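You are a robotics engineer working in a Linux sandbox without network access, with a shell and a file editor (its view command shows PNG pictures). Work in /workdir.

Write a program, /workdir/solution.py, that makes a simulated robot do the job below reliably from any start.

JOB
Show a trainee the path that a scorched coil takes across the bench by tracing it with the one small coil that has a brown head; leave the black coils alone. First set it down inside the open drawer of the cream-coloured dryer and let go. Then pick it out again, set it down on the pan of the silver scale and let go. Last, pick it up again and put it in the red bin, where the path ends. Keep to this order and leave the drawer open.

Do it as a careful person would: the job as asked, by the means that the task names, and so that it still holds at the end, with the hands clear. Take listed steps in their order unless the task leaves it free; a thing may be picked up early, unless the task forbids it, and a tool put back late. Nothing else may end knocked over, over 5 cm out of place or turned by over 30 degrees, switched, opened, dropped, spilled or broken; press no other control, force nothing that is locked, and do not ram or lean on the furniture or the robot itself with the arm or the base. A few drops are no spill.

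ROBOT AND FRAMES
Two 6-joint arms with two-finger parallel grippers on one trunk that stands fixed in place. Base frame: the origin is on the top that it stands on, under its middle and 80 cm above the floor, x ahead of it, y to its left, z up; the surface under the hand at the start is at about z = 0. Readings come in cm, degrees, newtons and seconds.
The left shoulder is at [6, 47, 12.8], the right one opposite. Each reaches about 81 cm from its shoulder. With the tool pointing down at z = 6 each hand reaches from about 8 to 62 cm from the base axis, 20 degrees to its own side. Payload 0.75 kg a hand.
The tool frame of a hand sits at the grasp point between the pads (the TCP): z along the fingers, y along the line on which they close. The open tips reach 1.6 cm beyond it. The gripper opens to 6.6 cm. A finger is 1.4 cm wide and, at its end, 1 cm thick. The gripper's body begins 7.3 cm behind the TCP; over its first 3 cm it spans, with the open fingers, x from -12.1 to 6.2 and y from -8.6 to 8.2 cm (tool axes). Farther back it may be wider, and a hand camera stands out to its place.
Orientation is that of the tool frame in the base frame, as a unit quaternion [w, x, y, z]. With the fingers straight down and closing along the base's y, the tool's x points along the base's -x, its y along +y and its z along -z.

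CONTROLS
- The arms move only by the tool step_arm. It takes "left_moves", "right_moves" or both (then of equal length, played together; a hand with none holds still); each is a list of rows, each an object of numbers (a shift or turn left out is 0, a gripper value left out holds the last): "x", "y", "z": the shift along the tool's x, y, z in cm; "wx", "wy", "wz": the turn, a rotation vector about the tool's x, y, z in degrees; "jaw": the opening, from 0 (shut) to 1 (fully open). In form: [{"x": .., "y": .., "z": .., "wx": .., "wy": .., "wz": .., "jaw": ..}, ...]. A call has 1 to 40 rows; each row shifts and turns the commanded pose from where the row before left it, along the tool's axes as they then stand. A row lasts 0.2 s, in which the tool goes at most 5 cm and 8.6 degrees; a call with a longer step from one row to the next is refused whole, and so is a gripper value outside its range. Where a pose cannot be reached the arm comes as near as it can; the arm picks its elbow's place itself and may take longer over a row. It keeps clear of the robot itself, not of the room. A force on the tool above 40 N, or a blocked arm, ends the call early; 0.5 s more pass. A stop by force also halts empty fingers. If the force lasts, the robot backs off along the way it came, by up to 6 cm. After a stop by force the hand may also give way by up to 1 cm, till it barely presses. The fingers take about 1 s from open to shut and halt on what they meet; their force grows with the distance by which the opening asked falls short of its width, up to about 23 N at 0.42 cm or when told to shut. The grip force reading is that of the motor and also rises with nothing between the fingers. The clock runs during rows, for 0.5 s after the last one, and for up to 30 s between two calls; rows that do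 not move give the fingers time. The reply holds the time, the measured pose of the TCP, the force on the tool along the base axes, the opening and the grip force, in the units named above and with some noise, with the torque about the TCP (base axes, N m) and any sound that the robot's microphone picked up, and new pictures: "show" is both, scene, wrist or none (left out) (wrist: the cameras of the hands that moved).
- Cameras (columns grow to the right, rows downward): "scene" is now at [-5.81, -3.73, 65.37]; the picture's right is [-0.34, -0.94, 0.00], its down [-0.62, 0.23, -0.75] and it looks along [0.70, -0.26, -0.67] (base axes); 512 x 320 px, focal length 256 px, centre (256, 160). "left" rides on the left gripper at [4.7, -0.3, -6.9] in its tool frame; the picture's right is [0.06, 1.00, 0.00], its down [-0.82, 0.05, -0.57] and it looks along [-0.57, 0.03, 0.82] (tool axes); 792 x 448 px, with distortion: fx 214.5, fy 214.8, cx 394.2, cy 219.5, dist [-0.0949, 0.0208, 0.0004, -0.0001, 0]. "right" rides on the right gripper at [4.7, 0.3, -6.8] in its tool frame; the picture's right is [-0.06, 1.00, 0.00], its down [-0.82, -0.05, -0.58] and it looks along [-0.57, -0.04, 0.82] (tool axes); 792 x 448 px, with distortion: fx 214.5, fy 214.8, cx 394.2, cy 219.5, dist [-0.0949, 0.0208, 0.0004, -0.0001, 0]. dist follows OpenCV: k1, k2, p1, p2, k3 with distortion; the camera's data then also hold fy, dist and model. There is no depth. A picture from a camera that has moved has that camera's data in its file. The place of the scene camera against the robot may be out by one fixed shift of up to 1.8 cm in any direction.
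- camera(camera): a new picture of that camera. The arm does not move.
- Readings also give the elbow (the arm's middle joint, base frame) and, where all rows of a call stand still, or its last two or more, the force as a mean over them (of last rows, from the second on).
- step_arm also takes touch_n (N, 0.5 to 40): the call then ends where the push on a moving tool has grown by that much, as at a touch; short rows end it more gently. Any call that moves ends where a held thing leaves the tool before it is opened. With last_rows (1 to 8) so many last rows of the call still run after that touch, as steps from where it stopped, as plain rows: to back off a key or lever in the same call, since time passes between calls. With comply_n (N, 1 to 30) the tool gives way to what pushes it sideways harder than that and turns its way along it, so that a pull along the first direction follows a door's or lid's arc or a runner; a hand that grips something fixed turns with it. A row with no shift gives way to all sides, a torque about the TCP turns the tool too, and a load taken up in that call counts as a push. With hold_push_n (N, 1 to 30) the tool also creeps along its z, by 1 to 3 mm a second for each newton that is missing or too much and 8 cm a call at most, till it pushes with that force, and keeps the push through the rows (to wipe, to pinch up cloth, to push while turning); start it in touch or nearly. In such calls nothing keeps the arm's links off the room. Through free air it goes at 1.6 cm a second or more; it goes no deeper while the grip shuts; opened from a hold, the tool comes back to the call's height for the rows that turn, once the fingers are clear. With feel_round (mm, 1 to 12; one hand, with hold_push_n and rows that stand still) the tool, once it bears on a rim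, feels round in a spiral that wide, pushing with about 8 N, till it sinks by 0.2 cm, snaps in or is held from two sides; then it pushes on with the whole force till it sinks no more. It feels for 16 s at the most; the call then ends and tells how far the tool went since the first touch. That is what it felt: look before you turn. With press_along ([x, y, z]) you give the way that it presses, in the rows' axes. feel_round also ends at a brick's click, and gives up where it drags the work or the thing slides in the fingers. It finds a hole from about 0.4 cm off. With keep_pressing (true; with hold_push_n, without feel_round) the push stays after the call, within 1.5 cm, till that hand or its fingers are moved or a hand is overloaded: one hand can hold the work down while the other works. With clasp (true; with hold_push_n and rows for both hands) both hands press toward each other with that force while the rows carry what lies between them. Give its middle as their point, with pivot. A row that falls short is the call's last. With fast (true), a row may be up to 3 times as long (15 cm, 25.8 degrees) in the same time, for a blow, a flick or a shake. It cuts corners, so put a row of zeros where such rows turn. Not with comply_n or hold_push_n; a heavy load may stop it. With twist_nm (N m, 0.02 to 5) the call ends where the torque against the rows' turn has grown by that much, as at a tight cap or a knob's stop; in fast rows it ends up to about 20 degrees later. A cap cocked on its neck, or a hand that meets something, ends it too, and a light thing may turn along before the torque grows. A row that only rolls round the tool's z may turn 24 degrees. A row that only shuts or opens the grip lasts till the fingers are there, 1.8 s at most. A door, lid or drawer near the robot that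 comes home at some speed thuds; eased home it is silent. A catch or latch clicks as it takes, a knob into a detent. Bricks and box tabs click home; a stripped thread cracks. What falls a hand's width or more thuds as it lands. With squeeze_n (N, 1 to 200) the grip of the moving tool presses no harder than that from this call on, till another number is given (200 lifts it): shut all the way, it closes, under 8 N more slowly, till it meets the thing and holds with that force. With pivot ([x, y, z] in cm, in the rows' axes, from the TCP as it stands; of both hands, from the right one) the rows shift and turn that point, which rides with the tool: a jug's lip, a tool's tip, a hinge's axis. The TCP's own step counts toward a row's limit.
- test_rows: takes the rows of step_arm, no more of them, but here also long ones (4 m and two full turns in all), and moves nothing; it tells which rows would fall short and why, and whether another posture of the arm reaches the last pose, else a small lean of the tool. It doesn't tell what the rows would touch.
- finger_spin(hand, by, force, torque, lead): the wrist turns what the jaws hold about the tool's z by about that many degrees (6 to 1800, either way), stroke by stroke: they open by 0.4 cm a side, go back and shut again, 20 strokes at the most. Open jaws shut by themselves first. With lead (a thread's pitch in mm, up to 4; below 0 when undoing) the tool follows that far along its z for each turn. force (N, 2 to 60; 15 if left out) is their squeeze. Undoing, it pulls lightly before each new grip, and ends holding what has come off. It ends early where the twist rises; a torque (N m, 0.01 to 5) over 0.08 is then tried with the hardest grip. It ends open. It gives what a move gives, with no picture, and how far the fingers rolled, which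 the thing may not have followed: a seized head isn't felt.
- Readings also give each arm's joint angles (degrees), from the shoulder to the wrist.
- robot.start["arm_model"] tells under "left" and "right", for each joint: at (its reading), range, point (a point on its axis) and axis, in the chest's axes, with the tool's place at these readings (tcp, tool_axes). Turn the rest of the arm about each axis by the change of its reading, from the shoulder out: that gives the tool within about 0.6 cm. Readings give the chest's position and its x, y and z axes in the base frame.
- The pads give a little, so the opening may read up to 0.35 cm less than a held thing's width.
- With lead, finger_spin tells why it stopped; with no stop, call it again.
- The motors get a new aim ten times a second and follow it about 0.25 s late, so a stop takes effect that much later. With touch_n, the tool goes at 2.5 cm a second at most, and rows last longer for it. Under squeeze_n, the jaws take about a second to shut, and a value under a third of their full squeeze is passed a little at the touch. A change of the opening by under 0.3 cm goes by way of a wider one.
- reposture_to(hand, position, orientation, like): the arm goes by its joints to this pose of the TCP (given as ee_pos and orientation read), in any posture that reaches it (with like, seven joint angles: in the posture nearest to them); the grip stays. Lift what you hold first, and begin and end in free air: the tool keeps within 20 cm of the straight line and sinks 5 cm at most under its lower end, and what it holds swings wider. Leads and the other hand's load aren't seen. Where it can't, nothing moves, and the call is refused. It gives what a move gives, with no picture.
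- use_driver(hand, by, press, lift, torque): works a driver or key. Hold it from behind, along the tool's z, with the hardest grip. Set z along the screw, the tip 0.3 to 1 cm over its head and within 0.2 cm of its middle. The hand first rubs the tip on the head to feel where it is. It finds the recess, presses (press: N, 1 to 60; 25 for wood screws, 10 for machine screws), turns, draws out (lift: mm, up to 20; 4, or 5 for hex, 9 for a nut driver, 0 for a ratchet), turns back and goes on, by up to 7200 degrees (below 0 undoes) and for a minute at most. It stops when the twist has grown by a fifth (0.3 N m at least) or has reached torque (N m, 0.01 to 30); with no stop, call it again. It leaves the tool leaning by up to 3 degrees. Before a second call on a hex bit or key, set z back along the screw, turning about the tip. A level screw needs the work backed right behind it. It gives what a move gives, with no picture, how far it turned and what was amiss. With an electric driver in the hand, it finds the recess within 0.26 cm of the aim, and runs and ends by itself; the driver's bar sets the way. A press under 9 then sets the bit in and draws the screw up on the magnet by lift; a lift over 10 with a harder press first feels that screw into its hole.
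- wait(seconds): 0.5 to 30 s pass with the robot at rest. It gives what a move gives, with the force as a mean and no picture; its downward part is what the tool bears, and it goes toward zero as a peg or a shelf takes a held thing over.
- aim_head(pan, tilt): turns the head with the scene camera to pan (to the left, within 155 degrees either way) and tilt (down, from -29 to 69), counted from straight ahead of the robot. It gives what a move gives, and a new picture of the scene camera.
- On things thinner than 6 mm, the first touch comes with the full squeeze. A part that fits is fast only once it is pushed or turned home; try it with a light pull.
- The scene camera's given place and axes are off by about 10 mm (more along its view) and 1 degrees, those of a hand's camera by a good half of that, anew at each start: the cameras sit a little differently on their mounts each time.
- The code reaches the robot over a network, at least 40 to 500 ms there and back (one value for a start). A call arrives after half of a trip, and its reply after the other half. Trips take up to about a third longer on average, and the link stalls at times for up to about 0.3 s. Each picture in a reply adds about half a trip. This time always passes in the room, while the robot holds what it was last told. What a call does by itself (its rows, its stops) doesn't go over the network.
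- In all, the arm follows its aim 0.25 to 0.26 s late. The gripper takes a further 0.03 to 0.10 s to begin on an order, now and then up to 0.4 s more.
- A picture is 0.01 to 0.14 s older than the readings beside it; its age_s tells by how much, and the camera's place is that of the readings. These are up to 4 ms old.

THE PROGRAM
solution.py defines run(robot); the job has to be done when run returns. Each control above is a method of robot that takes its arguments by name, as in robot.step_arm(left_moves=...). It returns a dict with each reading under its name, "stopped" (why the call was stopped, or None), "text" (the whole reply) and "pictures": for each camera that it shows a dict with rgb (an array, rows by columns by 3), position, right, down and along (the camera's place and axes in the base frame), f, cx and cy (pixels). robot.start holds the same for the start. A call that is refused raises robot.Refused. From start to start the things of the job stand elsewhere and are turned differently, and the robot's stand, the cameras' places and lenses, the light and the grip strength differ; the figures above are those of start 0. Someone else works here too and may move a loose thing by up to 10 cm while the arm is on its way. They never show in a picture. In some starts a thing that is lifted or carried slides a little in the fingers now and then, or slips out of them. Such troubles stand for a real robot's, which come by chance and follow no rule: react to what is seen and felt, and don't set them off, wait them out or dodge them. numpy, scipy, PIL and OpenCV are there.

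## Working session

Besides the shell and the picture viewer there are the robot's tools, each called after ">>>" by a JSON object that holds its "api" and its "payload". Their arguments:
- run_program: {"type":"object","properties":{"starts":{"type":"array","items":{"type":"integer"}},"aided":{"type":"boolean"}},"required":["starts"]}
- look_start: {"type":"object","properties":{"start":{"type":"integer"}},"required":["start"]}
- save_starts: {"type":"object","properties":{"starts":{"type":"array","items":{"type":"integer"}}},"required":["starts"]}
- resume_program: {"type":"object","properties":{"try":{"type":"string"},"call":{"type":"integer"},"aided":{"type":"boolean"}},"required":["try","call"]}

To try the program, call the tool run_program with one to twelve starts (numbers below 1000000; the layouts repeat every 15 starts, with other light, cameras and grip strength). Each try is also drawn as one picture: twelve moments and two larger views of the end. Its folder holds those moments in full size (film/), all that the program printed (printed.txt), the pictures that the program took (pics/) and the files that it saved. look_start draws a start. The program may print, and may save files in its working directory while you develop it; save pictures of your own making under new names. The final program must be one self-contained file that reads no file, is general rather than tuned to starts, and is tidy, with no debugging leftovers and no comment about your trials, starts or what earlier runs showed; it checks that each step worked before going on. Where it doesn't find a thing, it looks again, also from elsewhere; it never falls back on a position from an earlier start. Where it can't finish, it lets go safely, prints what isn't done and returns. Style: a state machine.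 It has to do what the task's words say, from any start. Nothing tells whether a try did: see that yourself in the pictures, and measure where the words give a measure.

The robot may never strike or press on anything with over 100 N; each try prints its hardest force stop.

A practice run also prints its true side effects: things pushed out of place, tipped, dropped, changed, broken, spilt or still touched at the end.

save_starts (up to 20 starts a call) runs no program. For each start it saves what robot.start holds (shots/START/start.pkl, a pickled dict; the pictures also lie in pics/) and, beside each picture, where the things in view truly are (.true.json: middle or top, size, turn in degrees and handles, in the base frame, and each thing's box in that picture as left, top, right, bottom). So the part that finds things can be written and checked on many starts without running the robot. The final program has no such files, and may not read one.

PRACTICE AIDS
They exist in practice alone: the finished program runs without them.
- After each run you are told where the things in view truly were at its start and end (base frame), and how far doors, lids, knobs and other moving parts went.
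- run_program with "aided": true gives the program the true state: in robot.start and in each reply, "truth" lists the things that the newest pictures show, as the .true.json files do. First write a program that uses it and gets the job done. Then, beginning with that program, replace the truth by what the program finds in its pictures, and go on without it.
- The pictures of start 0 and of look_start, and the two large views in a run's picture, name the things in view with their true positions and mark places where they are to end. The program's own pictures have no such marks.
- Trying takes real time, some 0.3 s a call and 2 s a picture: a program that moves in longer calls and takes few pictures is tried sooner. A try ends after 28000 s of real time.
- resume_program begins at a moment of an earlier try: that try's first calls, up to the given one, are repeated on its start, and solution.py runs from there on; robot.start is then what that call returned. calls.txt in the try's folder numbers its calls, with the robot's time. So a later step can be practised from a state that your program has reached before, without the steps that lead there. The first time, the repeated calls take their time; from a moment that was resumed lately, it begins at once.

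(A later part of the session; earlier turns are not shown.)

>>> {"api": "run_program", "payload": {"starts": [0,2,4,6,7,8,11,12,13,31,33,35], "aided": true}}

```text
start 0: the program ran to its end; ended at 258 s after 108 calls; force stops 0; side effects: none; picture: runs/010_start0/film.png
truly, at the start (base frame, cm): coil part middle [29.2, -22.0, 3.4], turned 73.0 degrees; dryer drawer tray top [35.0, -49.0, 3.0], turned -90.0 degrees; parts scale pan top [60.6, -25.5, 1.8], turned -90.0 degrees; reject bin middle [46.9, 0.5, 2.5], turned -138.0 degrees; coil part middle [38.4, 48.8, 14.2], turned -92.0 degrees; coil part middle [47.2, 48.6, 14.2], turned -91.0 degrees; coil part middle [47.1, 42.5, 14.2], turned -91.0 degrees; coil part middle [47.3, 54.7, 14.2], turned -91.0 degrees; coil part middle [29.5, 42.9, 14.2], turned -91.0 degrees; coil part middle [38.2, 36.6, 14.2], turned -91.0 degrees; coil part middle [29.7, 55.0, 14.2], turned -91.0 degrees; coil part middle [38.7, 61.0, 14.2], turned -91.0 degrees; coil part middle [47.0, 36.5, 14.2], turned -91.0 degrees; dryer power switch middle [48.0, -40.5, 15.6], turned to 0.0 degrees (shut 0.0, open 90.0); coil part middle [29.8, 61.2, 14.2], turned -90.0 degrees; rework tray middle [45.0, 48.5, 6.0], turned -91.0 degrees
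truly, at the end (base frame, cm): coil part middle [47.6, 0.3, 3.8], turned 148.0 degrees; dryer drawer tray top [35.0, -49.0, 3.0], turned -90.0 degrees; parts scale pan top [60.6, -25.5, 1.8], turned -90.0 degrees; reject bin middle [46.9, 0.5, 2.5], turned -138.0 degrees; coil part middle [38.4, 48.8, 14.2], turned -92.0 degrees; coil part middle [47.2, 48.6, 14.2], turned -91.0 degrees; coil part middle [47.1, 42.5, 14.2], turned -91.0 degrees; coil part middle [47.3, 54.7, 14.2], turned -91.0 degrees; coil part middle [29.5, 42.9, 14.2], turned -91.0 degrees; coil part middle [38.2, 36.6, 14.2], turned -91.0 degrees; coil part middle [29.7, 55.0, 14.2], turned -91.0 degrees; coil part middle [38.7, 61.0, 14.2], turned -91.0 degrees; coil part middle [47.0, 36.5, 14.2], turned -91.0 degrees; coil part middle [47.4, 60.9, 14.2], turned -91.0 degrees; coil part middle [29.8, 61.2, 14.2], turned -90.0 degrees; rework tray middle [45.0, 48.5, 6.0], turned -91.0 degrees
truly, parts that move: dryer power switch turns from 0 (shut) to 90 (open) degrees: 0 at the start, 0 to 0 on the way, 0 at the end; dryer heat switch turns from 0 (shut) to 90 (open) degrees: 0 at the start, 0 to 0 on the way, 0 at the end; dryer drawer slides from 0 (shut) to 160 (open) mm: 160 at the start, 159.6 to 160 on the way, 159.6 at the end; parts scale tare button slides from 0 (shut) to 2 (open) mm: -0 at the start, -0 to -0 on the way, -0 at the end
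The coil is in its place at the dryer's drawer
The coil is in its place at the scale
The coil is in its place at the red bin
The path is traced
clea surv find chec appr gras carr set_ find chec appr gras carr set_ find chec appr gras carr set_ find chec fini | 257.5 s, real 685

start 2: the program ran to its end; ended at 291 s after 103 calls; force stops 0; side effects: none; picture: runs/010_start2/film.png
truly, at the start (base frame, cm): coil part middle [0.8, -31.4, 3.4], turned 79.0 degrees; dryer drawer tray top [35.0, -49.0, 3.0], turned -90.0 degrees; parts scale pan top [38.6, -25.5, 1.8], turned -90.0 degrees; reject bin middle [13.8, -12.3, 2.5], turned -120.0 degrees; coil part middle [38.4, 48.8, 14.2], turned -92.0 degrees; coil part middle [47.2, 48.6, 14.2], turned -91.0 degrees; coil part middle [47.1, 42.5, 14.2], turned -91.0 degrees; coil part middle [47.3, 54.7, 14.2], turned -91.0 degrees; coil part middle [38.2, 36.6, 14.2], turned -91.0 degrees; coil part middle [29.5, 42.9, 14.2], turned -91.0 degrees; coil part middle [29.7, 55.0, 14.2], turned -91.0 degrees; coil part middle [38.7, 61.0, 14.2], turned -91.0 degrees; coil part middle [47.0, 36.5, 14.2], turned -91.0 degrees; coil part middle [47.4, 60.9, 14.2], turned -91.0 degrees; coil part middle [29.8, 61.2, 14.2], turned -90.0 degrees; dryer power switch middle [48.0, -40.5, 15.6], turned to 0.0 degrees (shut 0.0, open 90.0)
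truly, at the end (base frame, cm): coil part middle [13.7, -12.2, 3.8], turned -16.0 degrees; dryer drawer tray top [35.0, -49.0, 3.0], turned -90.0 degrees; parts scale pan top [38.6, -25.5, 1.8], turned -90.0 degrees; reject bin middle [13.8, -12.3, 2.5], turned -120.0 degrees; coil part middle [38.4, 48.8, 14.2], turned -92.0 degrees; coil part middle [47.2, 48.6, 14.2], turned -91.0 degrees; coil part middle [47.1, 42.5, 14.2], turned -91.0 degrees; coil part middle [47.3, 54.7, 14.2], turned -91.0 degrees; coil part middle [29.5, 42.9, 14.2], turned -91.0 degrees; coil part middle [38.2, 36.6, 14.2], turned -91.0 degrees; coil part middle [29.7, 55.0, 14.2], turned -91.0 degrees; coil part middle [38.7, 61.0, 14.2], turned -91.0 degrees; coil part middle [47.0, 36.5, 14.2], turned -91.0 degrees; coil part middle [47.4, 60.9, 14.2], turned -91.0 degrees; coil part middle [29.8, 61.2, 14.2], turned -90.0 degrees; rework tray middle [45.0, 48.5, 6.0], turned -91.0 degrees
truly, parts that move: dryer power switch turns from 0 (shut) to 90 (open) degrees: 0 at the start, 0 to 0 on the way, 0 at the end; dryer drawer slides from 0 (shut) to 160 (open) mm: 160 at the start, 159.3 to 160 on the way, 159.6 at the end; dryer heat switch turns from 0 (shut) to 90 (open) degrees: 0 at the start, 0 to 0 on the way, 0 at the end; dryer start button slides from 0 (shut) to 4 (open) mm: -0 at the start, -0 to -0 on the way, -0 at the end; parts scale tare button slides from 0 (shut) to 2 (open) mm: -0 at the start, -0 to -0 on the way, -0 at the end
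The coil is in its place at the dryer's drawer
The coil is in its place at the scale
The coil is in its place at the red bin
The path is traced
clea surv find chec appr gras carr set_ find chec appr gras carr set_ find chec appr gras carr set_ find chec fini | 290.9 s, real 718

start 4: the program ran to its end; ended at 318 s after 133 calls; force stops 0; side effects: none; picture: runs/010_start4/film.png
truly, at the start (base frame, cm): coil part middle [8.0, -16.7, 3.4], turned 132.0 degrees; dryer drawer tray top [35.0, -34.0, 3.0], turned -90.0 degrees; parts scale pan top [33.1, -10.5, 1.8], turned -90.0 degrees; reject bin middle [8.4, 17.1, 2.5], turned -22.0 degrees; dryer start button middle [48.0, -42.5, 14.6], slid to -0.0 (shut 0.0, open 0.4); dryer heat switch middle [48.0, -34.0, 15.6], turned to 0.0 degrees (shut 0.0, open 90.0); dryer power switch middle [48.0, -25.5, 15.6], turned to 0.0 degrees (shut 0.0, open 90.0); parts scale middle [31.3, -10.5, 0.9], turned -90.0 degrees; dryer drawer middle [30.5, -34.0, 4.9], slid to 16.0 (shut 0.0, open 16.0); press lever middle [29.9, 29.0, 27.8], turned to -0.0 degrees (shut 0.0, open 65.0); parts scale tare button middle [22.7, -16.0, 1.9], slid to -0.0 (shut 0.0, open 0.2); lid middle [55.0, -58.0, 10.6], turned -90.0 degrees; pass bin middle [46.3, 15.0, 2.5], turned -90.0 degrees; antistatic brush middle [27.0, -55.0, 1.7], turned -20.0 degrees; press ram middle [28.5, 33.0, 16.8], slid to -0.0 (shut 0.0, open 3.1); drying salt tub middle [55.0, -58.0, 5.4], turned -90.0 degrees
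truly, at the end (base frame, cm): coil part middle [8.4, 17.0, 3.8], turned -157.0 degrees; dryer drawer tray top [35.0, -34.0, 3.0], turned -90.0 degrees; parts scale pan top [33.1, -10.5, 1.8], turned -90.0 degrees; reject bin middle [8.4, 17.1, 2.5], turned -22.0 degrees; press lever middle [29.9, 29.0, 27.8], turned to -0.0 degrees (shut 0.0, open 65.0); dryer start button middle [48.0, -42.5, 14.6], slid to -0.0 (shut 0.0, open 0.4); coil part middle [38.2, 51.6, 14.2], turned -91.0 degrees; coil part middle [47.0, 51.5, 14.2], turned -91.0 degrees; dryer heat switch middle [48.0, -34.0, 15.6], turned to 0.0 degrees (shut 0.0, open 90.0); coil part middle [47.1, 57.5, 14.2], turned -91.0 degrees; press ram middle [28.5, 33.0, 16.8], slid to -0.0 (shut 0.0, open 3.1); coil part middle [29.6, 57.9, 14.2], turned -91.0 degrees; coil part middle [38.4, 63.8, 14.2], turned -92.0 degrees; coil part middle [47.2, 63.6, 14.2], turned -91.0 degrees; dryer power switch middle [48.0, -25.5, 15.6], turned to 0.0 degrees (shut 0.0, open 90.0); lid middle [55.0, -58.0, 10.6], turned -90.0 degrees
truly, parts that move: dryer start button slides from 0 (shut) to 4 (open) mm: -0 at the start, -0 to -0 on the way, -0 at the end; dryer heat switch turns from 0 (shut) to 90 (open) degrees: 0 at the start, 0 to 0 on the way, 0 at the end; dryer power switch turns from 0 (shut) to 90 (open) degrees: 0 at the start, 0 to 0 on the way, 0 at the end; dryer drawer slides from 0 (shut) to 160 (open) mm: 160 at the start, 159.8 to 160 on the way, 159.9 at the end; press lever turns from 0 (shut) to 65 (open) degrees: -0 at the start, -0 to -0 on the way, -0 at the end; parts scale tare button slides from 0 (shut) to 2 (open) mm: -0 at the start, -0 to -0 on the way, -0 at the end; press ram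 slides from 0 (shut) to 31 (open) mm: -0 at the start, -0 to -0 on the way, -0 at the end; alcohol spray bottle trigger turns from 0 (shut) to 20 (open) degrees: -0 at the start, -0 to -0 on the way, -0 at the end
The coil is in its place at the dryer's drawer
The coil is in its place at the scale
The coil is in its place at the red bin
The path is traced
clea surv find chec appr gras carr set_ find chec appr gras carr set_ find chec appr gras carr set_ carr set_ carr set_ find chec fini | 318.0 s, real 807

start 6: the program ran to its end; ended at 298 s after 104 calls; force stops 0; side effects: none; picture: runs/010_start6/film.png
truly, at the start (base frame, cm): coil part middle [19.1, -32.4, 3.4], turned -7.0 degrees; dryer drawer tray top [35.0, -49.0, 3.0], turned -90.0 degrees; parts scale pan top [56.7, -25.5, 1.8], turned -90.0 degrees; reject bin middle [53.8, -5.8, 2.5], turned -154.0 degrees; coil part middle [38.4, 48.8, 14.2], turned -92.0 degrees; coil part middle [47.2, 48.6, 14.2], turned -91.0 degrees; coil part middle [47.1, 42.6, 14.2], turned -91.0 degrees; coil part middle [47.3, 54.7, 14.2], turned -91.0 degrees; coil part middle [29.5, 42.9, 14.2], turned -91.0 degrees; coil part middle [38.2, 36.6, 14.2], turned -91.0 degrees; coil part middle [29.7, 55.1, 14.2], turned -91.0 degrees; coil part middle [38.6, 61.0, 14.2], turned -91.0 degrees; rework tray middle [45.0, 48.5, 6.0], turned -91.0 degrees; coil part middle [47.0, 36.5, 14.2], turned -91.0 degrees; coil part middle [47.4, 60.9, 14.2], turned -91.0 degrees; coil part middle [29.8, 61.2, 14.2], turned -90.0 degrees
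truly, at the end (base frame, cm): coil part middle [53.7, -6.0, 3.8], turned -50.0 degrees; dryer drawer tray top [35.0, -49.0, 3.0], turned -90.0 degrees; parts scale pan top [56.7, -25.5, 1.8], turned -90.0 degrees; reject bin middle [53.8, -5.8, 2.5], turned -154.0 degrees; coil part middle [38.4, 48.8, 14.2], turned -92.0 degrees; coil part middle [47.2, 48.6, 14.2], turned -91.0 degrees; coil part middle [47.1, 42.6, 14.2], turned -91.0 degrees; coil part middle [47.3, 54.7, 14.2], turned -91.0 degrees; coil part middle [29.5, 42.9, 14.2], turned -91.0 degrees; coil part middle [38.2, 36.6, 14.2], turned -91.0 degrees; coil part middle [29.7, 55.1, 14.2], turned -91.0 degrees; coil part middle [38.6, 61.0, 14.2], turned -91.0 degrees; rework tray middle [45.0, 48.5, 6.0], turned -91.0 degrees; coil part middle [47.0, 36.5, 14.2], turned -91.0 degrees; coil part middle [47.4, 60.9, 14.2], turned -91.0 degrees; coil part middle [29.8, 61.2, 14.2], turned -90.0 degrees
truly, parts that move: dryer drawer slides from 0 (shut) to 160 (open) mm: 160 at the start, 159.7 to 160 on the way, 159.7 at the end; dryer heat switch turns from 0 (shut) to 90 (open) degrees: 0 at the start, 0 to 0 on the way, 0 at the end; dryer start button slides from 0 (shut) to 4 (open) mm: -0 at the start, -0 to -0 on the way, -0 at the end; dryer power switch turns from 0 (shut) to 90 (open) degrees: 0 at the start, 0 to 0 on the way, 0 at the end; parts scale tare button slides from 0 (shut) to 2 (open) mm: -0 at the start, -0 to -0 on the way, -0 at the end
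The coil is in its place at the dryer's drawer
The coil is in its place at the scale
The coil is in its place at the red bin
The path is traced
clea surv find chec appr gras carr set_ find chec appr gras carr set_ find chec appr gras carr set_ find chec fini | 297.6 s, real 744

start 7: the program ran to its end; ended at 272 s after 103 calls; force stops 0; side effects: none; picture: runs/010_start7/film.png
truly, at the start (base frame, cm): coil part middle [7.4, -22.2, 3.4], turned 150.0 degrees; dryer drawer tray top [35.0, -49.0, 3.0], turned -90.0 degrees; parts scale pan top [41.8, -17.7, 1.8], turned -90.0 degrees; reject bin middle [36.5, 1.5, 2.5], turned -44.0 degrees; coil part middle [38.4, 48.8, 14.2], turned -92.0 degrees; coil part middle [47.2, 48.6, 14.2], turned -91.0 degrees; coil part middle [47.1, 42.5, 14.2], turned -91.0 degrees; coil part middle [47.3, 54.7, 14.2], turned -91.0 degrees; coil part middle [29.5, 42.9, 14.2], turned -91.0 degrees; coil part middle [38.2, 36.6, 14.2], turned -91.0 degrees; coil part middle [29.7, 55.0, 14.2], turned -91.0 degrees; coil part middle [38.7, 61.0, 14.2], turned -91.0 degrees; coil part middle [47.0, 36.5, 14.2], turned -91.0 degrees; dryer power switch middle [48.0, -40.5, 15.6], turned to 0.0 degrees (shut 0.0, open 90.0); rework tray middle [45.0, 48.5, 6.0], turned -91.0 degrees; coil part middle [29.8, 61.2, 14.2], turned -90.0 degrees
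truly, at the end (base frame, cm): coil part middle [36.9, -1.0, 1.1], turned -172.0 degrees; dryer drawer tray top [35.1, -49.0, 3.0], turned -90.0 degrees; parts scale pan top [41.8, -17.7, 1.8], turned -90.0 degrees; reject bin middle [36.5, 1.5, 2.5], turned -44.0 degrees; coil part middle [38.4, 48.8, 14.2], turned -92.0 degrees; coil part middle [47.2, 48.6, 14.2], turned -91.0 degrees; coil part middle [47.1, 42.5, 14.2], turned -91.0 degrees; coil part middle [47.3, 54.7, 14.2], turned -91.0 degrees; coil part middle [29.5, 42.9, 14.2], turned -91.0 degrees; coil part middle [38.2, 36.6, 14.2], turned -91.0 degrees; coil part middle [29.7, 55.0, 14.2], turned -91.0 degrees; coil part middle [38.7, 61.0, 14.2], turned -91.0 degrees; coil part middle [47.0, 36.5, 14.2], turned -91.0 degrees; coil part middle [47.4, 60.9, 14.2], turned -91.0 degrees; rework tray middle [45.0, 48.5, 6.0], turned -91.0 degrees; coil part middle [29.8, 61.2, 14.2], turned -90.0 degrees
truly, parts that move: dryer power switch turns from 0 (shut) to 90 (open) degrees: 0 at the start, 0 to 0 on the way, 0 at the end; dryer heat switch turns from 0 (shut) to 90 (open) degrees: 0 at the start, 0 to 0 on the way, 0 at the end; dryer drawer slides from 0 (shut) to 160 (open) mm: 160 at the start, 159 to 160 on the way, 159 at the end; parts scale tare button slides from 0 (shut) to 2 (open) mm: -0 at the start, -0 to -0 on the way, -0 at the end; press ram slides from 0 (shut) to 31 (open) mm: -0 at the start, -0 to -0 on the way, -0 at the end
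The coil is in its place at the dryer's drawer
The coil is in its place at the scale
The coil is in its place at the red bin
The path is traced
clea surv find chec appr gras carr set_ find chec appr gras carr set_ find chec appr gras carr set_ find chec fini | 271.9 s, real 703

start 8: the program ran to its end; ended at 235 s after 92 calls; force stops 1, the hardest at 48 N; side effects: none; picture: runs/010_start8/film.png
truly, at the start (base frame, cm): coil part middle [10.2, -22.1, 3.4], turned 83.0 degrees; dryer drawer tray top [35.0, -49.0, 3.0], turned -90.0 degrees; parts scale pan top [38.7, -25.5, 1.8], turned -90.0 degrees; reject bin middle [21.6, 4.2, 2.5], turned 169.0 degrees; coil part middle [29.5, 42.9, 14.2], turned -91.0 degrees; coil part middle [29.7, 55.0, 14.2], turned -91.0 degrees; coil part middle [38.4, 48.8, 14.2], turned -92.0 degrees; dryer heat switch middle [48.0, -49.0, 15.6], turned to 0.0 degrees (shut 0.0, open 90.0); dryer power switch middle [48.0, -40.5, 15.6], turned to 0.0 degrees (shut 0.0, open 90.0); coil part middle [29.8, 61.2, 14.2], turned -90.0 degrees; coil part middle [38.2, 36.6, 14.2], turned -91.0 degrees; dryer start button middle [48.0, -57.5, 14.6], slid to -0.0 (shut 0.0, open 0.4); coil part middle [47.2, 48.6, 14.2], turned -91.0 degrees; coil part middle [47.1, 42.5, 14.2], turned -91.0 degrees; coil part middle [47.3, 54.7, 14.2], turned -91.0 degrees; dryer drawer middle [30.5, -49.0, 4.9], slid to 16.0 (shut 0.0, open 16.0)
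truly, at the end (base frame, cm): coil part middle [31.9, -49.3, 3.7], turned 91.0 degrees; dryer drawer tray top [35.1, -49.0, 3.0], turned -90.0 degrees; parts scale pan top [38.7, -25.5, 1.8], turned -90.0 degrees; reject bin middle [21.6, 4.2, 2.5], turned 169.0 degrees; coil part middle [29.5, 42.9, 14.2], turned -91.0 degrees; coil part middle [29.7, 55.0, 14.2], turned -91.0 degrees; coil part middle [38.4, 48.8, 14.2], turned -92.0 degrees; dryer drawer middle [30.6, -49.0, 4.9], slid to 15.88 (shut 0.0, open 16.0); dryer heat switch middle [48.0, -49.0, 15.6], turned to 0.0 degrees (shut 0.0, open 90.0); dryer power switch middle [48.0, -40.5, 15.6], turned to 0.0 degrees (shut 0.0, open 90.0); dryer start button middle [48.0, -57.5, 14.6], slid to -0.0 (shut 0.0, open 0.4); coil part middle [29.8, 61.2, 14.2], turned -90.0 degrees; coil part middle [38.2, 36.6, 14.2], turned -91.0 degrees; coil part middle [38.7, 61.0, 14.2], turned -91.0 degrees; coil part middle [47.2, 48.6, 14.2], turned -91.0 degrees; coil part middle [47.1, 42.5, 14.2], turned -91.0 degrees
truly, parts that move: dryer heat switch turns from 0 (shut) to 90 (open) degrees: 0 at the start, 0 to 0 on the way, 0 at the end; dryer power switch turns from 0 (shut) to 90 (open) degrees: 0 at the start, 0 to 0 on the way, 0 at the end; dryer start button slides from 0 (shut) to 4 (open) mm: -0 at the start, -0 to -0 on the way, -0 at the end; dryer drawer slides from 0 (shut) to 160 (open) mm: 160 at the start, 158.8 to 160 on the way, 158.8 at the end; press ram slides from 0 (shut) to 31 (open) mm: -0 at the start, -0 to -0 on the way, -0 at the end; parts scale tare button slides from 0 (shut) to 2 (open) mm: -0 at the start, -0 to -0 on the way, -0 at the end
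The coil is in its place at the dryer's drawer
There is no room for the hand at the coil
A move ended early: stopped in row 1 (right hand): the force on the tool passed its limit at 48 N (the readings are from after the stop); the commanded pose is now the measured one
There is no room for the hand at the coil
Not done: the coil to the scale, the coil to the red bin
clea surv find chec appr gras carr set_ find chec appr find chec appr find chec appr find chec appr reco find chec appr find chec appr find chec give | 234.7 s, real 653

start 11: the program ran to its end; ended at 290 s after 105 calls; force stops 0; side effects: none; picture: runs/010_start11/film.png
truly, at the start (base frame, cm): coil part middle [26.4, -32.9, 3.4], turned -75.0 degrees; dryer drawer tray top [35.0, -54.0, 3.0], turned -90.0 degrees; parts scale pan top [48.3, -30.5, 1.8], turned -90.0 degrees; reject bin middle [46.8, -1.6, 2.5], turned 174.0 degrees; coil part middle [38.4, 43.8, 14.2], turned -92.0 degrees; coil part middle [47.3, 49.7, 14.2], turned -91.0 degrees; coil part middle [38.7, 56.0, 14.2], turned -91.0 degrees; coil part middle [47.2, 43.6, 14.2], turned -91.0 degrees; coil part middle [29.7, 50.0, 14.2], turned -91.0 degrees; coil part middle [47.4, 55.9, 14.2], turned -91.0 degrees; coil part middle [47.1, 37.5, 14.2], turned -91.0 degrees; coil part middle [29.8, 56.2, 14.2], turned -90.0 degrees; coil part middle [29.5, 37.9, 14.2], turned -91.0 degrees; tenth test probe middle [38.4, 69.0, 28.0], slid to -0.0 (shut 0.0, open 0.6); coil part middle [38.2, 31.6, 14.2], turned -91.0 degrees; rework tray middle [45.0, 43.5, 6.0], turned -91.0 degrees
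truly, at the end (base frame, cm): coil part middle [46.8, -1.5, 3.8], turned -67.0 degrees; dryer drawer tray top [35.0, -54.0, 3.0], turned -90.0 degrees; parts scale pan top [48.3, -30.5, 1.8], turned -90.0 degrees; reject bin middle [46.8, -1.6, 2.5], turned 174.0 degrees; coil part middle [38.4, 43.8, 14.2], turned -92.0 degrees; coil part middle [47.3, 49.7, 14.2], turned -91.0 degrees; coil part middle [38.7, 56.0, 14.2], turned -91.0 degrees; coil part middle [47.2, 43.6, 14.2], turned -91.0 degrees; coil part middle [29.7, 50.0, 14.2], turned -91.0 degrees; coil part middle [47.4, 55.9, 14.2], turned -91.0 degrees; coil part middle [47.1, 37.5, 14.2], turned -91.0 degrees; coil part middle [29.8, 56.2, 14.2], turned -90.0 degrees; coil part middle [29.5, 37.9, 14.2], turned -91.0 degrees; tenth test probe middle [38.4, 69.0, 28.0], slid to -0.0 (shut 0.0, open 0.6); coil part middle [38.2, 31.6, 14.2], turned -91.0 degrees; rework tray middle [45.0, 43.5, 6.0], turned -91.0 degrees
truly, parts that move: tenth test probe slides from 0 (shut) to 6 (open) mm: -0 at the start, -0 to -0 on the way, -0 at the end; parts scale tare button slides from 0 (shut) to 2 (open) mm: -0 at the start, -0 to -0 on the way, -0 at the end; dryer drawer slides from 0 (shut) to 160 (open) mm: 160 at the start, 159.8 to 160 on the way, 159.8 at the end; dryer heat switch turns from 0 (shut) to 90 (open) degrees: 0 at the start, 0 to 0 on the way, 0 at the end; dryer start button slides from 0 (shut) to 4 (open) mm: -0 at the start, -0 to -0 on the way, -0 at the end; dryer power switch turns from 0 (shut) to 90 (open) degrees: 0 at the start, 0 to 0 on the way, 0 at the end; press lever turns from 0 (shut) to 65 (open) degrees: -0 at the start, -0 to -0 on the way, -0 at the end; press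 ram slides from 0 (shut) to 31 (open) mm: -0 at the start, -0 to -0 on the way, -0 at the end
The coil is in its place at the dryer's drawer
The coil is in its place at the scale
The coil is in its place at the red bin
The path is traced
clea surv find chec appr gras carr set_ find chec appr gras carr set_ find chec appr gras carr set_ find chec fini | 290.0 s, real 737

start 12: the program ran to its end; ended at 270 s after 103 calls; force stops 0; side effects: none; picture: runs/010_start12/film.png
truly, at the start (base frame, cm): coil part middle [9.4, -31.5, 3.4], turned -117.0 degrees; dryer drawer tray top [35.0, -49.0, 3.0], turned -90.0 degrees; parts scale pan top [27.1, -25.5, 1.8], turned -90.0 degrees; reject bin middle [15.1, 4.6, 2.5], turned 160.0 degrees; coil part middle [38.4, 48.8, 14.2], turned -92.0 degrees; coil part middle [47.2, 48.6, 14.2], turned -91.0 degrees; coil part middle [47.1, 42.6, 14.2], turned -91.0 degrees; coil part middle [47.3, 54.7, 14.2], turned -91.0 degrees; coil part middle [38.2, 36.6, 14.2], turned -91.0 degrees; coil part middle [29.7, 55.1, 14.2], turned -91.0 degrees; coil part middle [38.6, 61.0, 14.2], turned -91.0 degrees; rework tray middle [45.0, 48.5, 6.0], turned -91.0 degrees; coil part middle [47.0, 36.5, 14.2], turned -91.0 degrees; coil part middle [29.8, 61.2, 14.2], turned -90.0 degrees; coil part middle [38.4, 74.0, 14.2], turned -90.0 degrees; coil part middle [42.8, 74.0, 14.2], turned -90.0 degrees
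truly, at the end (base frame, cm): coil part middle [15.3, 4.6, 3.8], turned 26.0 degrees; dryer drawer tray top [35.0, -49.0, 3.0], turned -90.0 degrees; parts scale pan top [27.1, -25.5, 1.8], turned -90.0 degrees; reject bin middle [15.1, 4.6, 2.5], turned 160.0 degrees; coil part middle [38.4, 48.8, 14.2], turned -92.0 degrees; coil part middle [47.2, 48.6, 14.2], turned -91.0 degrees; coil part middle [47.1, 42.6, 14.2], turned -91.0 degrees; coil part middle [47.3, 54.7, 14.2], turned -91.0 degrees; coil part middle [29.5, 42.9, 14.2], turned -91.0 degrees; coil part middle [38.2, 36.6, 14.2], turned -91.0 degrees; coil part middle [29.7, 55.1, 14.2], turned -91.0 degrees; coil part middle [38.6, 61.0, 14.2], turned -91.0 degrees; rework tray middle [45.0, 48.5, 6.0], turned -91.0 degrees; coil part middle [47.0, 36.5, 14.2], turned -91.0 degrees; coil part middle [29.8, 61.2, 14.2], turned -90.0 degrees; coil part middle [38.4, 74.0, 14.2], turned -90.0 degrees
truly, parts that move: dryer heat switch turns from 0 (shut) to 90 (open) degrees: 0 at the start, 0 to 0 on the way, 0 at the end; parts scale tare button slides from 0 (shut) to 2 (open) mm: -0 at the start, -0 to -0 on the way, -0 at the end; dryer drawer slides from 0 (shut) to 160 (open) mm: 160 at the start, 159.7 to 160 on the way, 159.7 at the end; dryer start button slides from 0 (shut) to 4 (open) mm: -0 at the start, -0 to -0 on the way, -0 at the end; press lever turns from 0 (shut) to 65 (open) degrees: -0 at the start, -0 to -0 on the way, -0 at the end; press ram slides from 0 (shut) to 31 (open) mm: -0 at the start, -0 to -0 on the way, -0 at the end
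The coil is in its place at the dryer's drawer
The coil is in its place at the scale
The coil is in its place at the red bin
The path is traced
clea surv find chec appr gras carr set_ find chec appr gras carr set_ find chec appr gras carr set_ find chec fini | 270.0 s, real 706

start 13: the program ran to its end; ended at 261 s after 106 calls; force stops 0; side effects: none; picture: runs/010_start13/film.png
truly, at the start (base frame, cm): coil part middle [11.2, -30.0, 3.4], turned 166.0 degrees; dryer drawer tray top [35.0, -49.0, 3.0], turned -90.0 degrees; parts scale pan top [31.7, -25.5, 1.8], turned -90.0 degrees; reject bin middle [23.9, -6.6, 2.5], turned 3.0 degrees; coil part middle [38.4, 48.8, 14.2], turned -92.0 degrees; coil part middle [47.2, 48.6, 14.2], turned -91.0 degrees; coil part middle [47.1, 42.5, 14.2], turned -91.0 degrees; coil part middle [47.3, 54.7, 14.2], turned -91.0 degrees; coil part middle [38.2, 36.6, 14.2], turned -91.0 degrees; coil part middle [29.5, 42.9, 14.2], turned -91.0 degrees; coil part middle [29.7, 55.0, 14.2], turned -91.0 degrees; coil part middle [47.0, 36.5, 14.2], turned -91.0 degrees; rework tray middle [45.0, 48.5, 6.0], turned -91.0 degrees; coil part middle [38.7, 61.0, 14.2], turned -91.0 degrees; coil part middle [47.4, 60.9, 14.2], turned -91.0 degrees; coil part middle [29.8, 61.2, 14.2], turned -90.0 degrees
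truly, at the end (base frame, cm): coil part middle [24.5, -7.0, 3.8], turned 124.0 degrees; dryer drawer tray top [35.1, -49.0, 3.0], turned -90.0 degrees; parts scale pan top [31.7, -25.5, 1.8], turned -90.0 degrees; reject bin middle [24.0, -6.7, 2.5], turned 3.0 degrees; coil part middle [38.4, 48.8, 14.2], turned -92.0 degrees; coil part middle [47.2, 48.6, 14.2], turned -91.0 degrees; coil part middle [47.1, 42.5, 14.2], turned -91.0 degrees; coil part middle [47.3, 54.7, 14.2], turned -91.0 degrees; coil part middle [29.5, 42.9, 14.2], turned -91.0 degrees; coil part middle [38.2, 36.6, 14.2], turned -91.0 degrees; coil part middle [29.7, 55.0, 14.2], turned -91.0 degrees; coil part middle [47.0, 36.5, 14.2], turned -91.0 degrees; coil part middle [38.7, 61.0, 14.2], turned -91.0 degrees; rework tray middle [45.0, 48.5, 6.0], turned -91.0 degrees; coil part middle [47.4, 60.9, 14.2], turned -91.0 degrees; coil part middle [29.8, 61.2, 14.2], turned -90.0 degrees
truly, parts that move: parts scale tare button slides from 0 (shut) to 2 (open) mm: -0 at the start, -0 to -0 on the way, -0 at the end; dryer drawer slides from 0 (shut) to 160 (open) mm: 160 at the start, 159.4 to 160 on the way, 159.4 at the end; dryer heat switch turns from 0 (shut) to 90 (open) degrees: 0 at the start, 0 to 0 on the way, 0 at the end; dryer power switch turns from 0 (shut) to 90 (open) degrees: 0 at the start, 0 to 0 on the way, 0 at the end
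The coil is in its place at the dryer's drawer
The coil is in its place at the scale
The coil is in its place at the red bin
The path is traced
clea surv find chec appr gras carr set_ find chec appr gras carr set_ find chec appr gras carr set_ find chec fini | 261.0 s, real 705

start 31: the program ran to its end; ended at 446 s after 173 calls; force stops 1, the hardest at 59 N; side effects: none; picture: runs/010_start31/film.png
truly, at the start (base frame, cm): coil part middle [1.7, -31.0, 3.4], turned 66.0 degrees; dryer drawer tray top [35.0, -49.0, 3.0], turned -90.0 degrees; parts scale pan top [33.5, -25.5, 1.8], turned -90.0 degrees; reject bin middle [22.7, -7.5, 2.5], turned 58.0 degrees; coil part middle [38.4, 48.8, 14.2], turned -92.0 degrees; coil part middle [47.2, 48.6, 14.2], turned -91.0 degrees; coil part middle [47.1, 42.5, 14.2], turned -91.0 degrees; coil part middle [47.3, 54.7, 14.2], turned -91.0 degrees; coil part middle [29.5, 42.9, 14.2], turned -91.0 degrees; coil part middle [38.2, 36.6, 14.2], turned -91.0 degrees; coil part middle [29.7, 55.0, 14.2], turned -91.0 degrees; rework tray middle [45.0, 48.5, 6.0], turned -91.0 degrees; coil part middle [47.0, 36.5, 14.2], turned -91.0 degrees; coil part middle [38.7, 61.0, 14.2], turned -91.0 degrees; coil part middle [47.4, 60.9, 14.2], turned -91.0 degrees; coil part middle [29.8, 61.2, 14.2], turned -90.0 degrees
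truly, at the end (base frame, cm): coil part middle [22.6, -9.2, 1.1], turned 28.0 degrees; parts scale pan top [33.5, -25.5, 1.8], turned -90.0 degrees; reject bin middle [22.6, -7.6, 2.5], turned 58.0 degrees; coil part middle [38.4, 48.8, 14.2], turned -92.0 degrees; coil part middle [47.2, 48.6, 14.2], turned -91.0 degrees; coil part middle [47.1, 42.5, 14.2], turned -91.0 degrees; coil part middle [47.3, 54.7, 14.2], turned -91.0 degrees; coil part middle [29.5, 42.9, 14.2], turned -91.0 degrees; coil part middle [38.2, 36.6, 14.2], turned -91.0 degrees; coil part middle [29.7, 55.0, 14.2], turned -91.0 degrees; coil part middle [47.0, 36.5, 14.2], turned -91.0 degrees; coil part middle [38.7, 61.0, 14.2], turned -91.0 degrees; rework tray middle [45.0, 48.5, 6.0], turned -91.0 degrees; coil part middle [47.4, 60.9, 14.2], turned -91.0 degrees; coil part middle [29.8, 61.2, 14.2], turned -90.0 degrees; dryer heat switch middle [48.0, -49.0, 15.6], turned to 0.0 degrees (shut 0.0, open 90.0)
truly, parts that move: parts scale tare button slides from 0 (shut) to 2 (open) mm: -0 at the start, -0 to -0 on the way, -0 at the end; dryer drawer slides from 0 (shut) to 160 (open) mm: 160 at the start, 158.7 to 160 on the way, 158.7 at the end; dryer heat switch turns from 0 (shut) to 90 (open) degrees: 0 at the start, 0 to 0 on the way, 0 at the end; dryer start button slides from 0 (shut) to 4 (open) mm: -0 at the start, -0 to -0 on the way, -0 at the end; dryer power switch turns from 0 (shut) to 90 (open) degrees: 0 at the start, 0 to 0 on the way, 0 at the end; press lever turns from 0 (shut) to 65 (open) degrees: -0 at the start, -0 to -0 on the way, -0 at the end; press ram slides from 0 (shut) to 31 (open) mm: -0 at the start, -0 to -0 on the way, -0 at the end
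The coil is in its place at the dryer's drawer
The coil is in its place at the scale
There is no room for the hand at the coil
A move ended early: stopped in row 1 (right hand): the force on the tool passed its limit at 59 N (the readings are from after the stop); the commanded pose is now the measured one
The coil is in its place at the red bin
The path is traced
clea surv find chec appr gras carr set_ find chec appr gras carr set_ find chec appr find chec appr reco find chec appr gras find chec appr find chec appr gras carr set_ find park surv find chec fini | 446.4 s, real 1023

start 33: the program ran to its end; ended at 240 s after 95 calls; force stops 0; side effects: none; picture: runs/010_start33/film.png
truly, at the start (base frame, cm): coil part middle [36.3, -18.9, 3.4], turned 80.0 degrees; dryer drawer tray top [35.0, -49.0, 3.0], turned -90.0 degrees; parts scale pan top [57.7, -25.5, 1.8], turned -90.0 degrees; reject bin middle [49.0, 5.6, 2.5], turned 151.0 degrees; coil part middle [38.4, 48.8, 14.2], turned -92.0 degrees; coil part middle [47.2, 48.6, 14.2], turned -91.0 degrees; coil part middle [47.1, 42.5, 14.2], turned -91.0 degrees; coil part middle [47.3, 54.7, 14.2], turned -91.0 degrees; coil part middle [29.5, 42.9, 14.2], turned -91.0 degrees; coil part middle [38.2, 36.6, 14.2], turned -91.0 degrees; coil part middle [29.7, 55.0, 14.2], turned -91.0 degrees; coil part middle [38.7, 61.0, 14.2], turned -91.0 degrees; coil part middle [47.0, 36.5, 14.2], turned -91.0 degrees; coil part middle [47.4, 60.9, 14.2], turned -91.0 degrees; coil part middle [29.8, 61.2, 14.2], turned -90.0 degrees; rework tray middle [45.0, 48.5, 6.0], turned -91.0 degrees
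truly, at the end (base frame, cm): coil part middle [49.4, 5.8, 3.8], turned 136.0 degrees; dryer drawer tray top [35.0, -49.0, 3.0], turned -90.0 degrees; parts scale pan top [57.7, -25.5, 1.8], turned -90.0 degrees; reject bin middle [49.2, 5.7, 2.5], turned 151.0 degrees; coil part middle [38.4, 48.8, 14.2], turned -92.0 degrees; coil part middle [47.2, 48.6, 14.2], turned -91.0 degrees; coil part middle [47.1, 42.5, 14.2], turned -91.0 degrees; coil part middle [47.3, 54.7, 14.2], turned -91.0 degrees; coil part middle [29.5, 42.9, 14.2], turned -91.0 degrees; coil part middle [38.2, 36.6, 14.2], turned -91.0 degrees; coil part middle [29.7, 55.0, 14.2], turned -91.0 degrees; coil part middle [38.7, 61.0, 14.2], turned -91.0 degrees; coil part middle [47.0, 36.5, 14.2], turned -91.0 degrees; coil part middle [47.4, 60.9, 14.2], turned -91.0 degrees; coil part middle [29.8, 61.2, 14.2], turned -90.0 degrees; rework tray middle [45.0, 48.5, 6.0], turned -91.0 degrees
truly, parts that move: parts scale tare button slides from 0 (shut) to 2 (open) mm: -0 at the start, -0 to -0 on the way, -0 at the end; dryer drawer slides from 0 (shut) to 160 (open) mm: 160 at the start, 159.8 to 160 on the way, 159.9 at the end; dryer heat switch turns from 0 (shut) to 90 (open) degrees: 0 at the start, 0 to 0 on the way, 0 at the end; dryer power switch turns from 0 (shut) to 90 (open) degrees: 0 at the start, 0 to 0 on the way, 0 at the end; press lever turns from 0 (shut) to 65 (open) degrees: -0 at the start, -0 to -0 on the way, -0 at the end
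The coil is in its place at the dryer's drawer
The coil is in its place at the scale
The coil is in its place at the red bin
The path is traced
clea surv find chec appr gras carr set_ find chec appr gras carr set_ find chec appr gras carr set_ find chec fini | 240.2 s, real 639

start 35: the program ran to its end; ended at 252 s after 107 calls; force stops 0; side effects: none; picture: runs/010_start35/film.png
truly, at the start (base frame, cm): coil part middle [21.5, -35.3, 3.4], turned 46.0 degrees; dryer drawer tray top [35.0, -54.0, 3.0], turned -90.0 degrees; parts scale pan top [41.8, -20.7, 1.8], turned -90.0 degrees; reject bin middle [19.7, -0.9, 2.5], turned -83.0 degrees; coil part middle [38.4, 43.8, 14.2], turned -92.0 degrees; coil part middle [47.3, 49.7, 14.2], turned -91.0 degrees; coil part middle [38.6, 56.0, 14.2], turned -91.0 degrees; coil part middle [47.2, 43.6, 14.2], turned -91.0 degrees; coil part middle [29.7, 50.1, 14.2], turned -91.0 degrees; coil part middle [47.4, 55.9, 14.2], turned -91.0 degrees; coil part middle [47.1, 37.6, 14.2], turned -91.0 degrees; coil part middle [29.8, 56.2, 14.2], turned -90.0 degrees; rework tray middle [45.0, 43.5, 6.0], turned -91.0 degrees; coil part middle [29.5, 37.9, 14.2], turned -91.0 degrees; coil part middle [38.2, 31.6, 14.2], turned -91.0 degrees; coil part middle [38.4, 69.0, 14.2], turned -90.0 degrees
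truly, at the end (base frame, cm): coil part middle [20.0, -0.8, 3.8], turned 171.0 degrees; dryer drawer tray top [35.0, -54.0, 3.0], turned -90.0 degrees; parts scale pan top [41.8, -20.7, 1.8], turned -90.0 degrees; reject bin middle [19.7, -0.9, 2.5], turned -83.0 degrees; coil part middle [38.4, 43.8, 14.2], turned -92.0 degrees; coil part middle [47.3, 49.7, 14.2], turned -91.0 degrees; coil part middle [38.6, 56.0, 14.2], turned -91.0 degrees; coil part middle [47.2, 43.6, 14.2], turned -91.0 degrees; coil part middle [29.7, 50.1, 14.2], turned -91.0 degrees; coil part middle [47.4, 55.9, 14.2], turned -91.0 degrees; coil part middle [47.1, 37.6, 14.2], turned -91.0 degrees; coil part middle [29.8, 56.2, 14.2], turned -90.0 degrees; rework tray middle [45.0, 43.5, 6.0], turned -91.0 degrees; coil part middle [29.5, 37.9, 14.2], turned -91.0 degrees; coil part middle [38.2, 31.6, 14.2], turned -91.0 degrees; coil part middle [47.0, 31.5, 14.2], turned -91.0 degrees
truly, parts that move: parts scale tare button slides from 0 (shut) to 2 (open) mm: -0 at the start, -0 to -0 on the way, -0 at the end; dryer heat switch turns from 0 (shut) to 90 (open) degrees: 0 at the start, 0 to 0 on the way, 0 at the end; dryer drawer slides from 0 (shut) to 160 (open) mm: 160 at the start, 159.9 to 160 on the way, 160 at the end; dryer power switch turns from 0 (shut) to 90 (open) degrees: 0 at the start, 0 to 0 on the way, 0 at the end; press lever turns from 0 (shut) to 65 (open) degrees: -0 at the start, -0 to -0 on the way, -0 at the end; press ram slides from 0 (shut) to 31 (open) mm: -0 at the start, -0 to -0 on the way, -0 at the end
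The coil is in its place at the dryer's drawer
The coil is in its place at the scale
The coil is in its place at the red bin
The path is traced
clea surv find chec appr gras carr set_ find chec appr gras carr set_ find chec appr gras carr set_ find chec fini | 252.2 s, real 676
```

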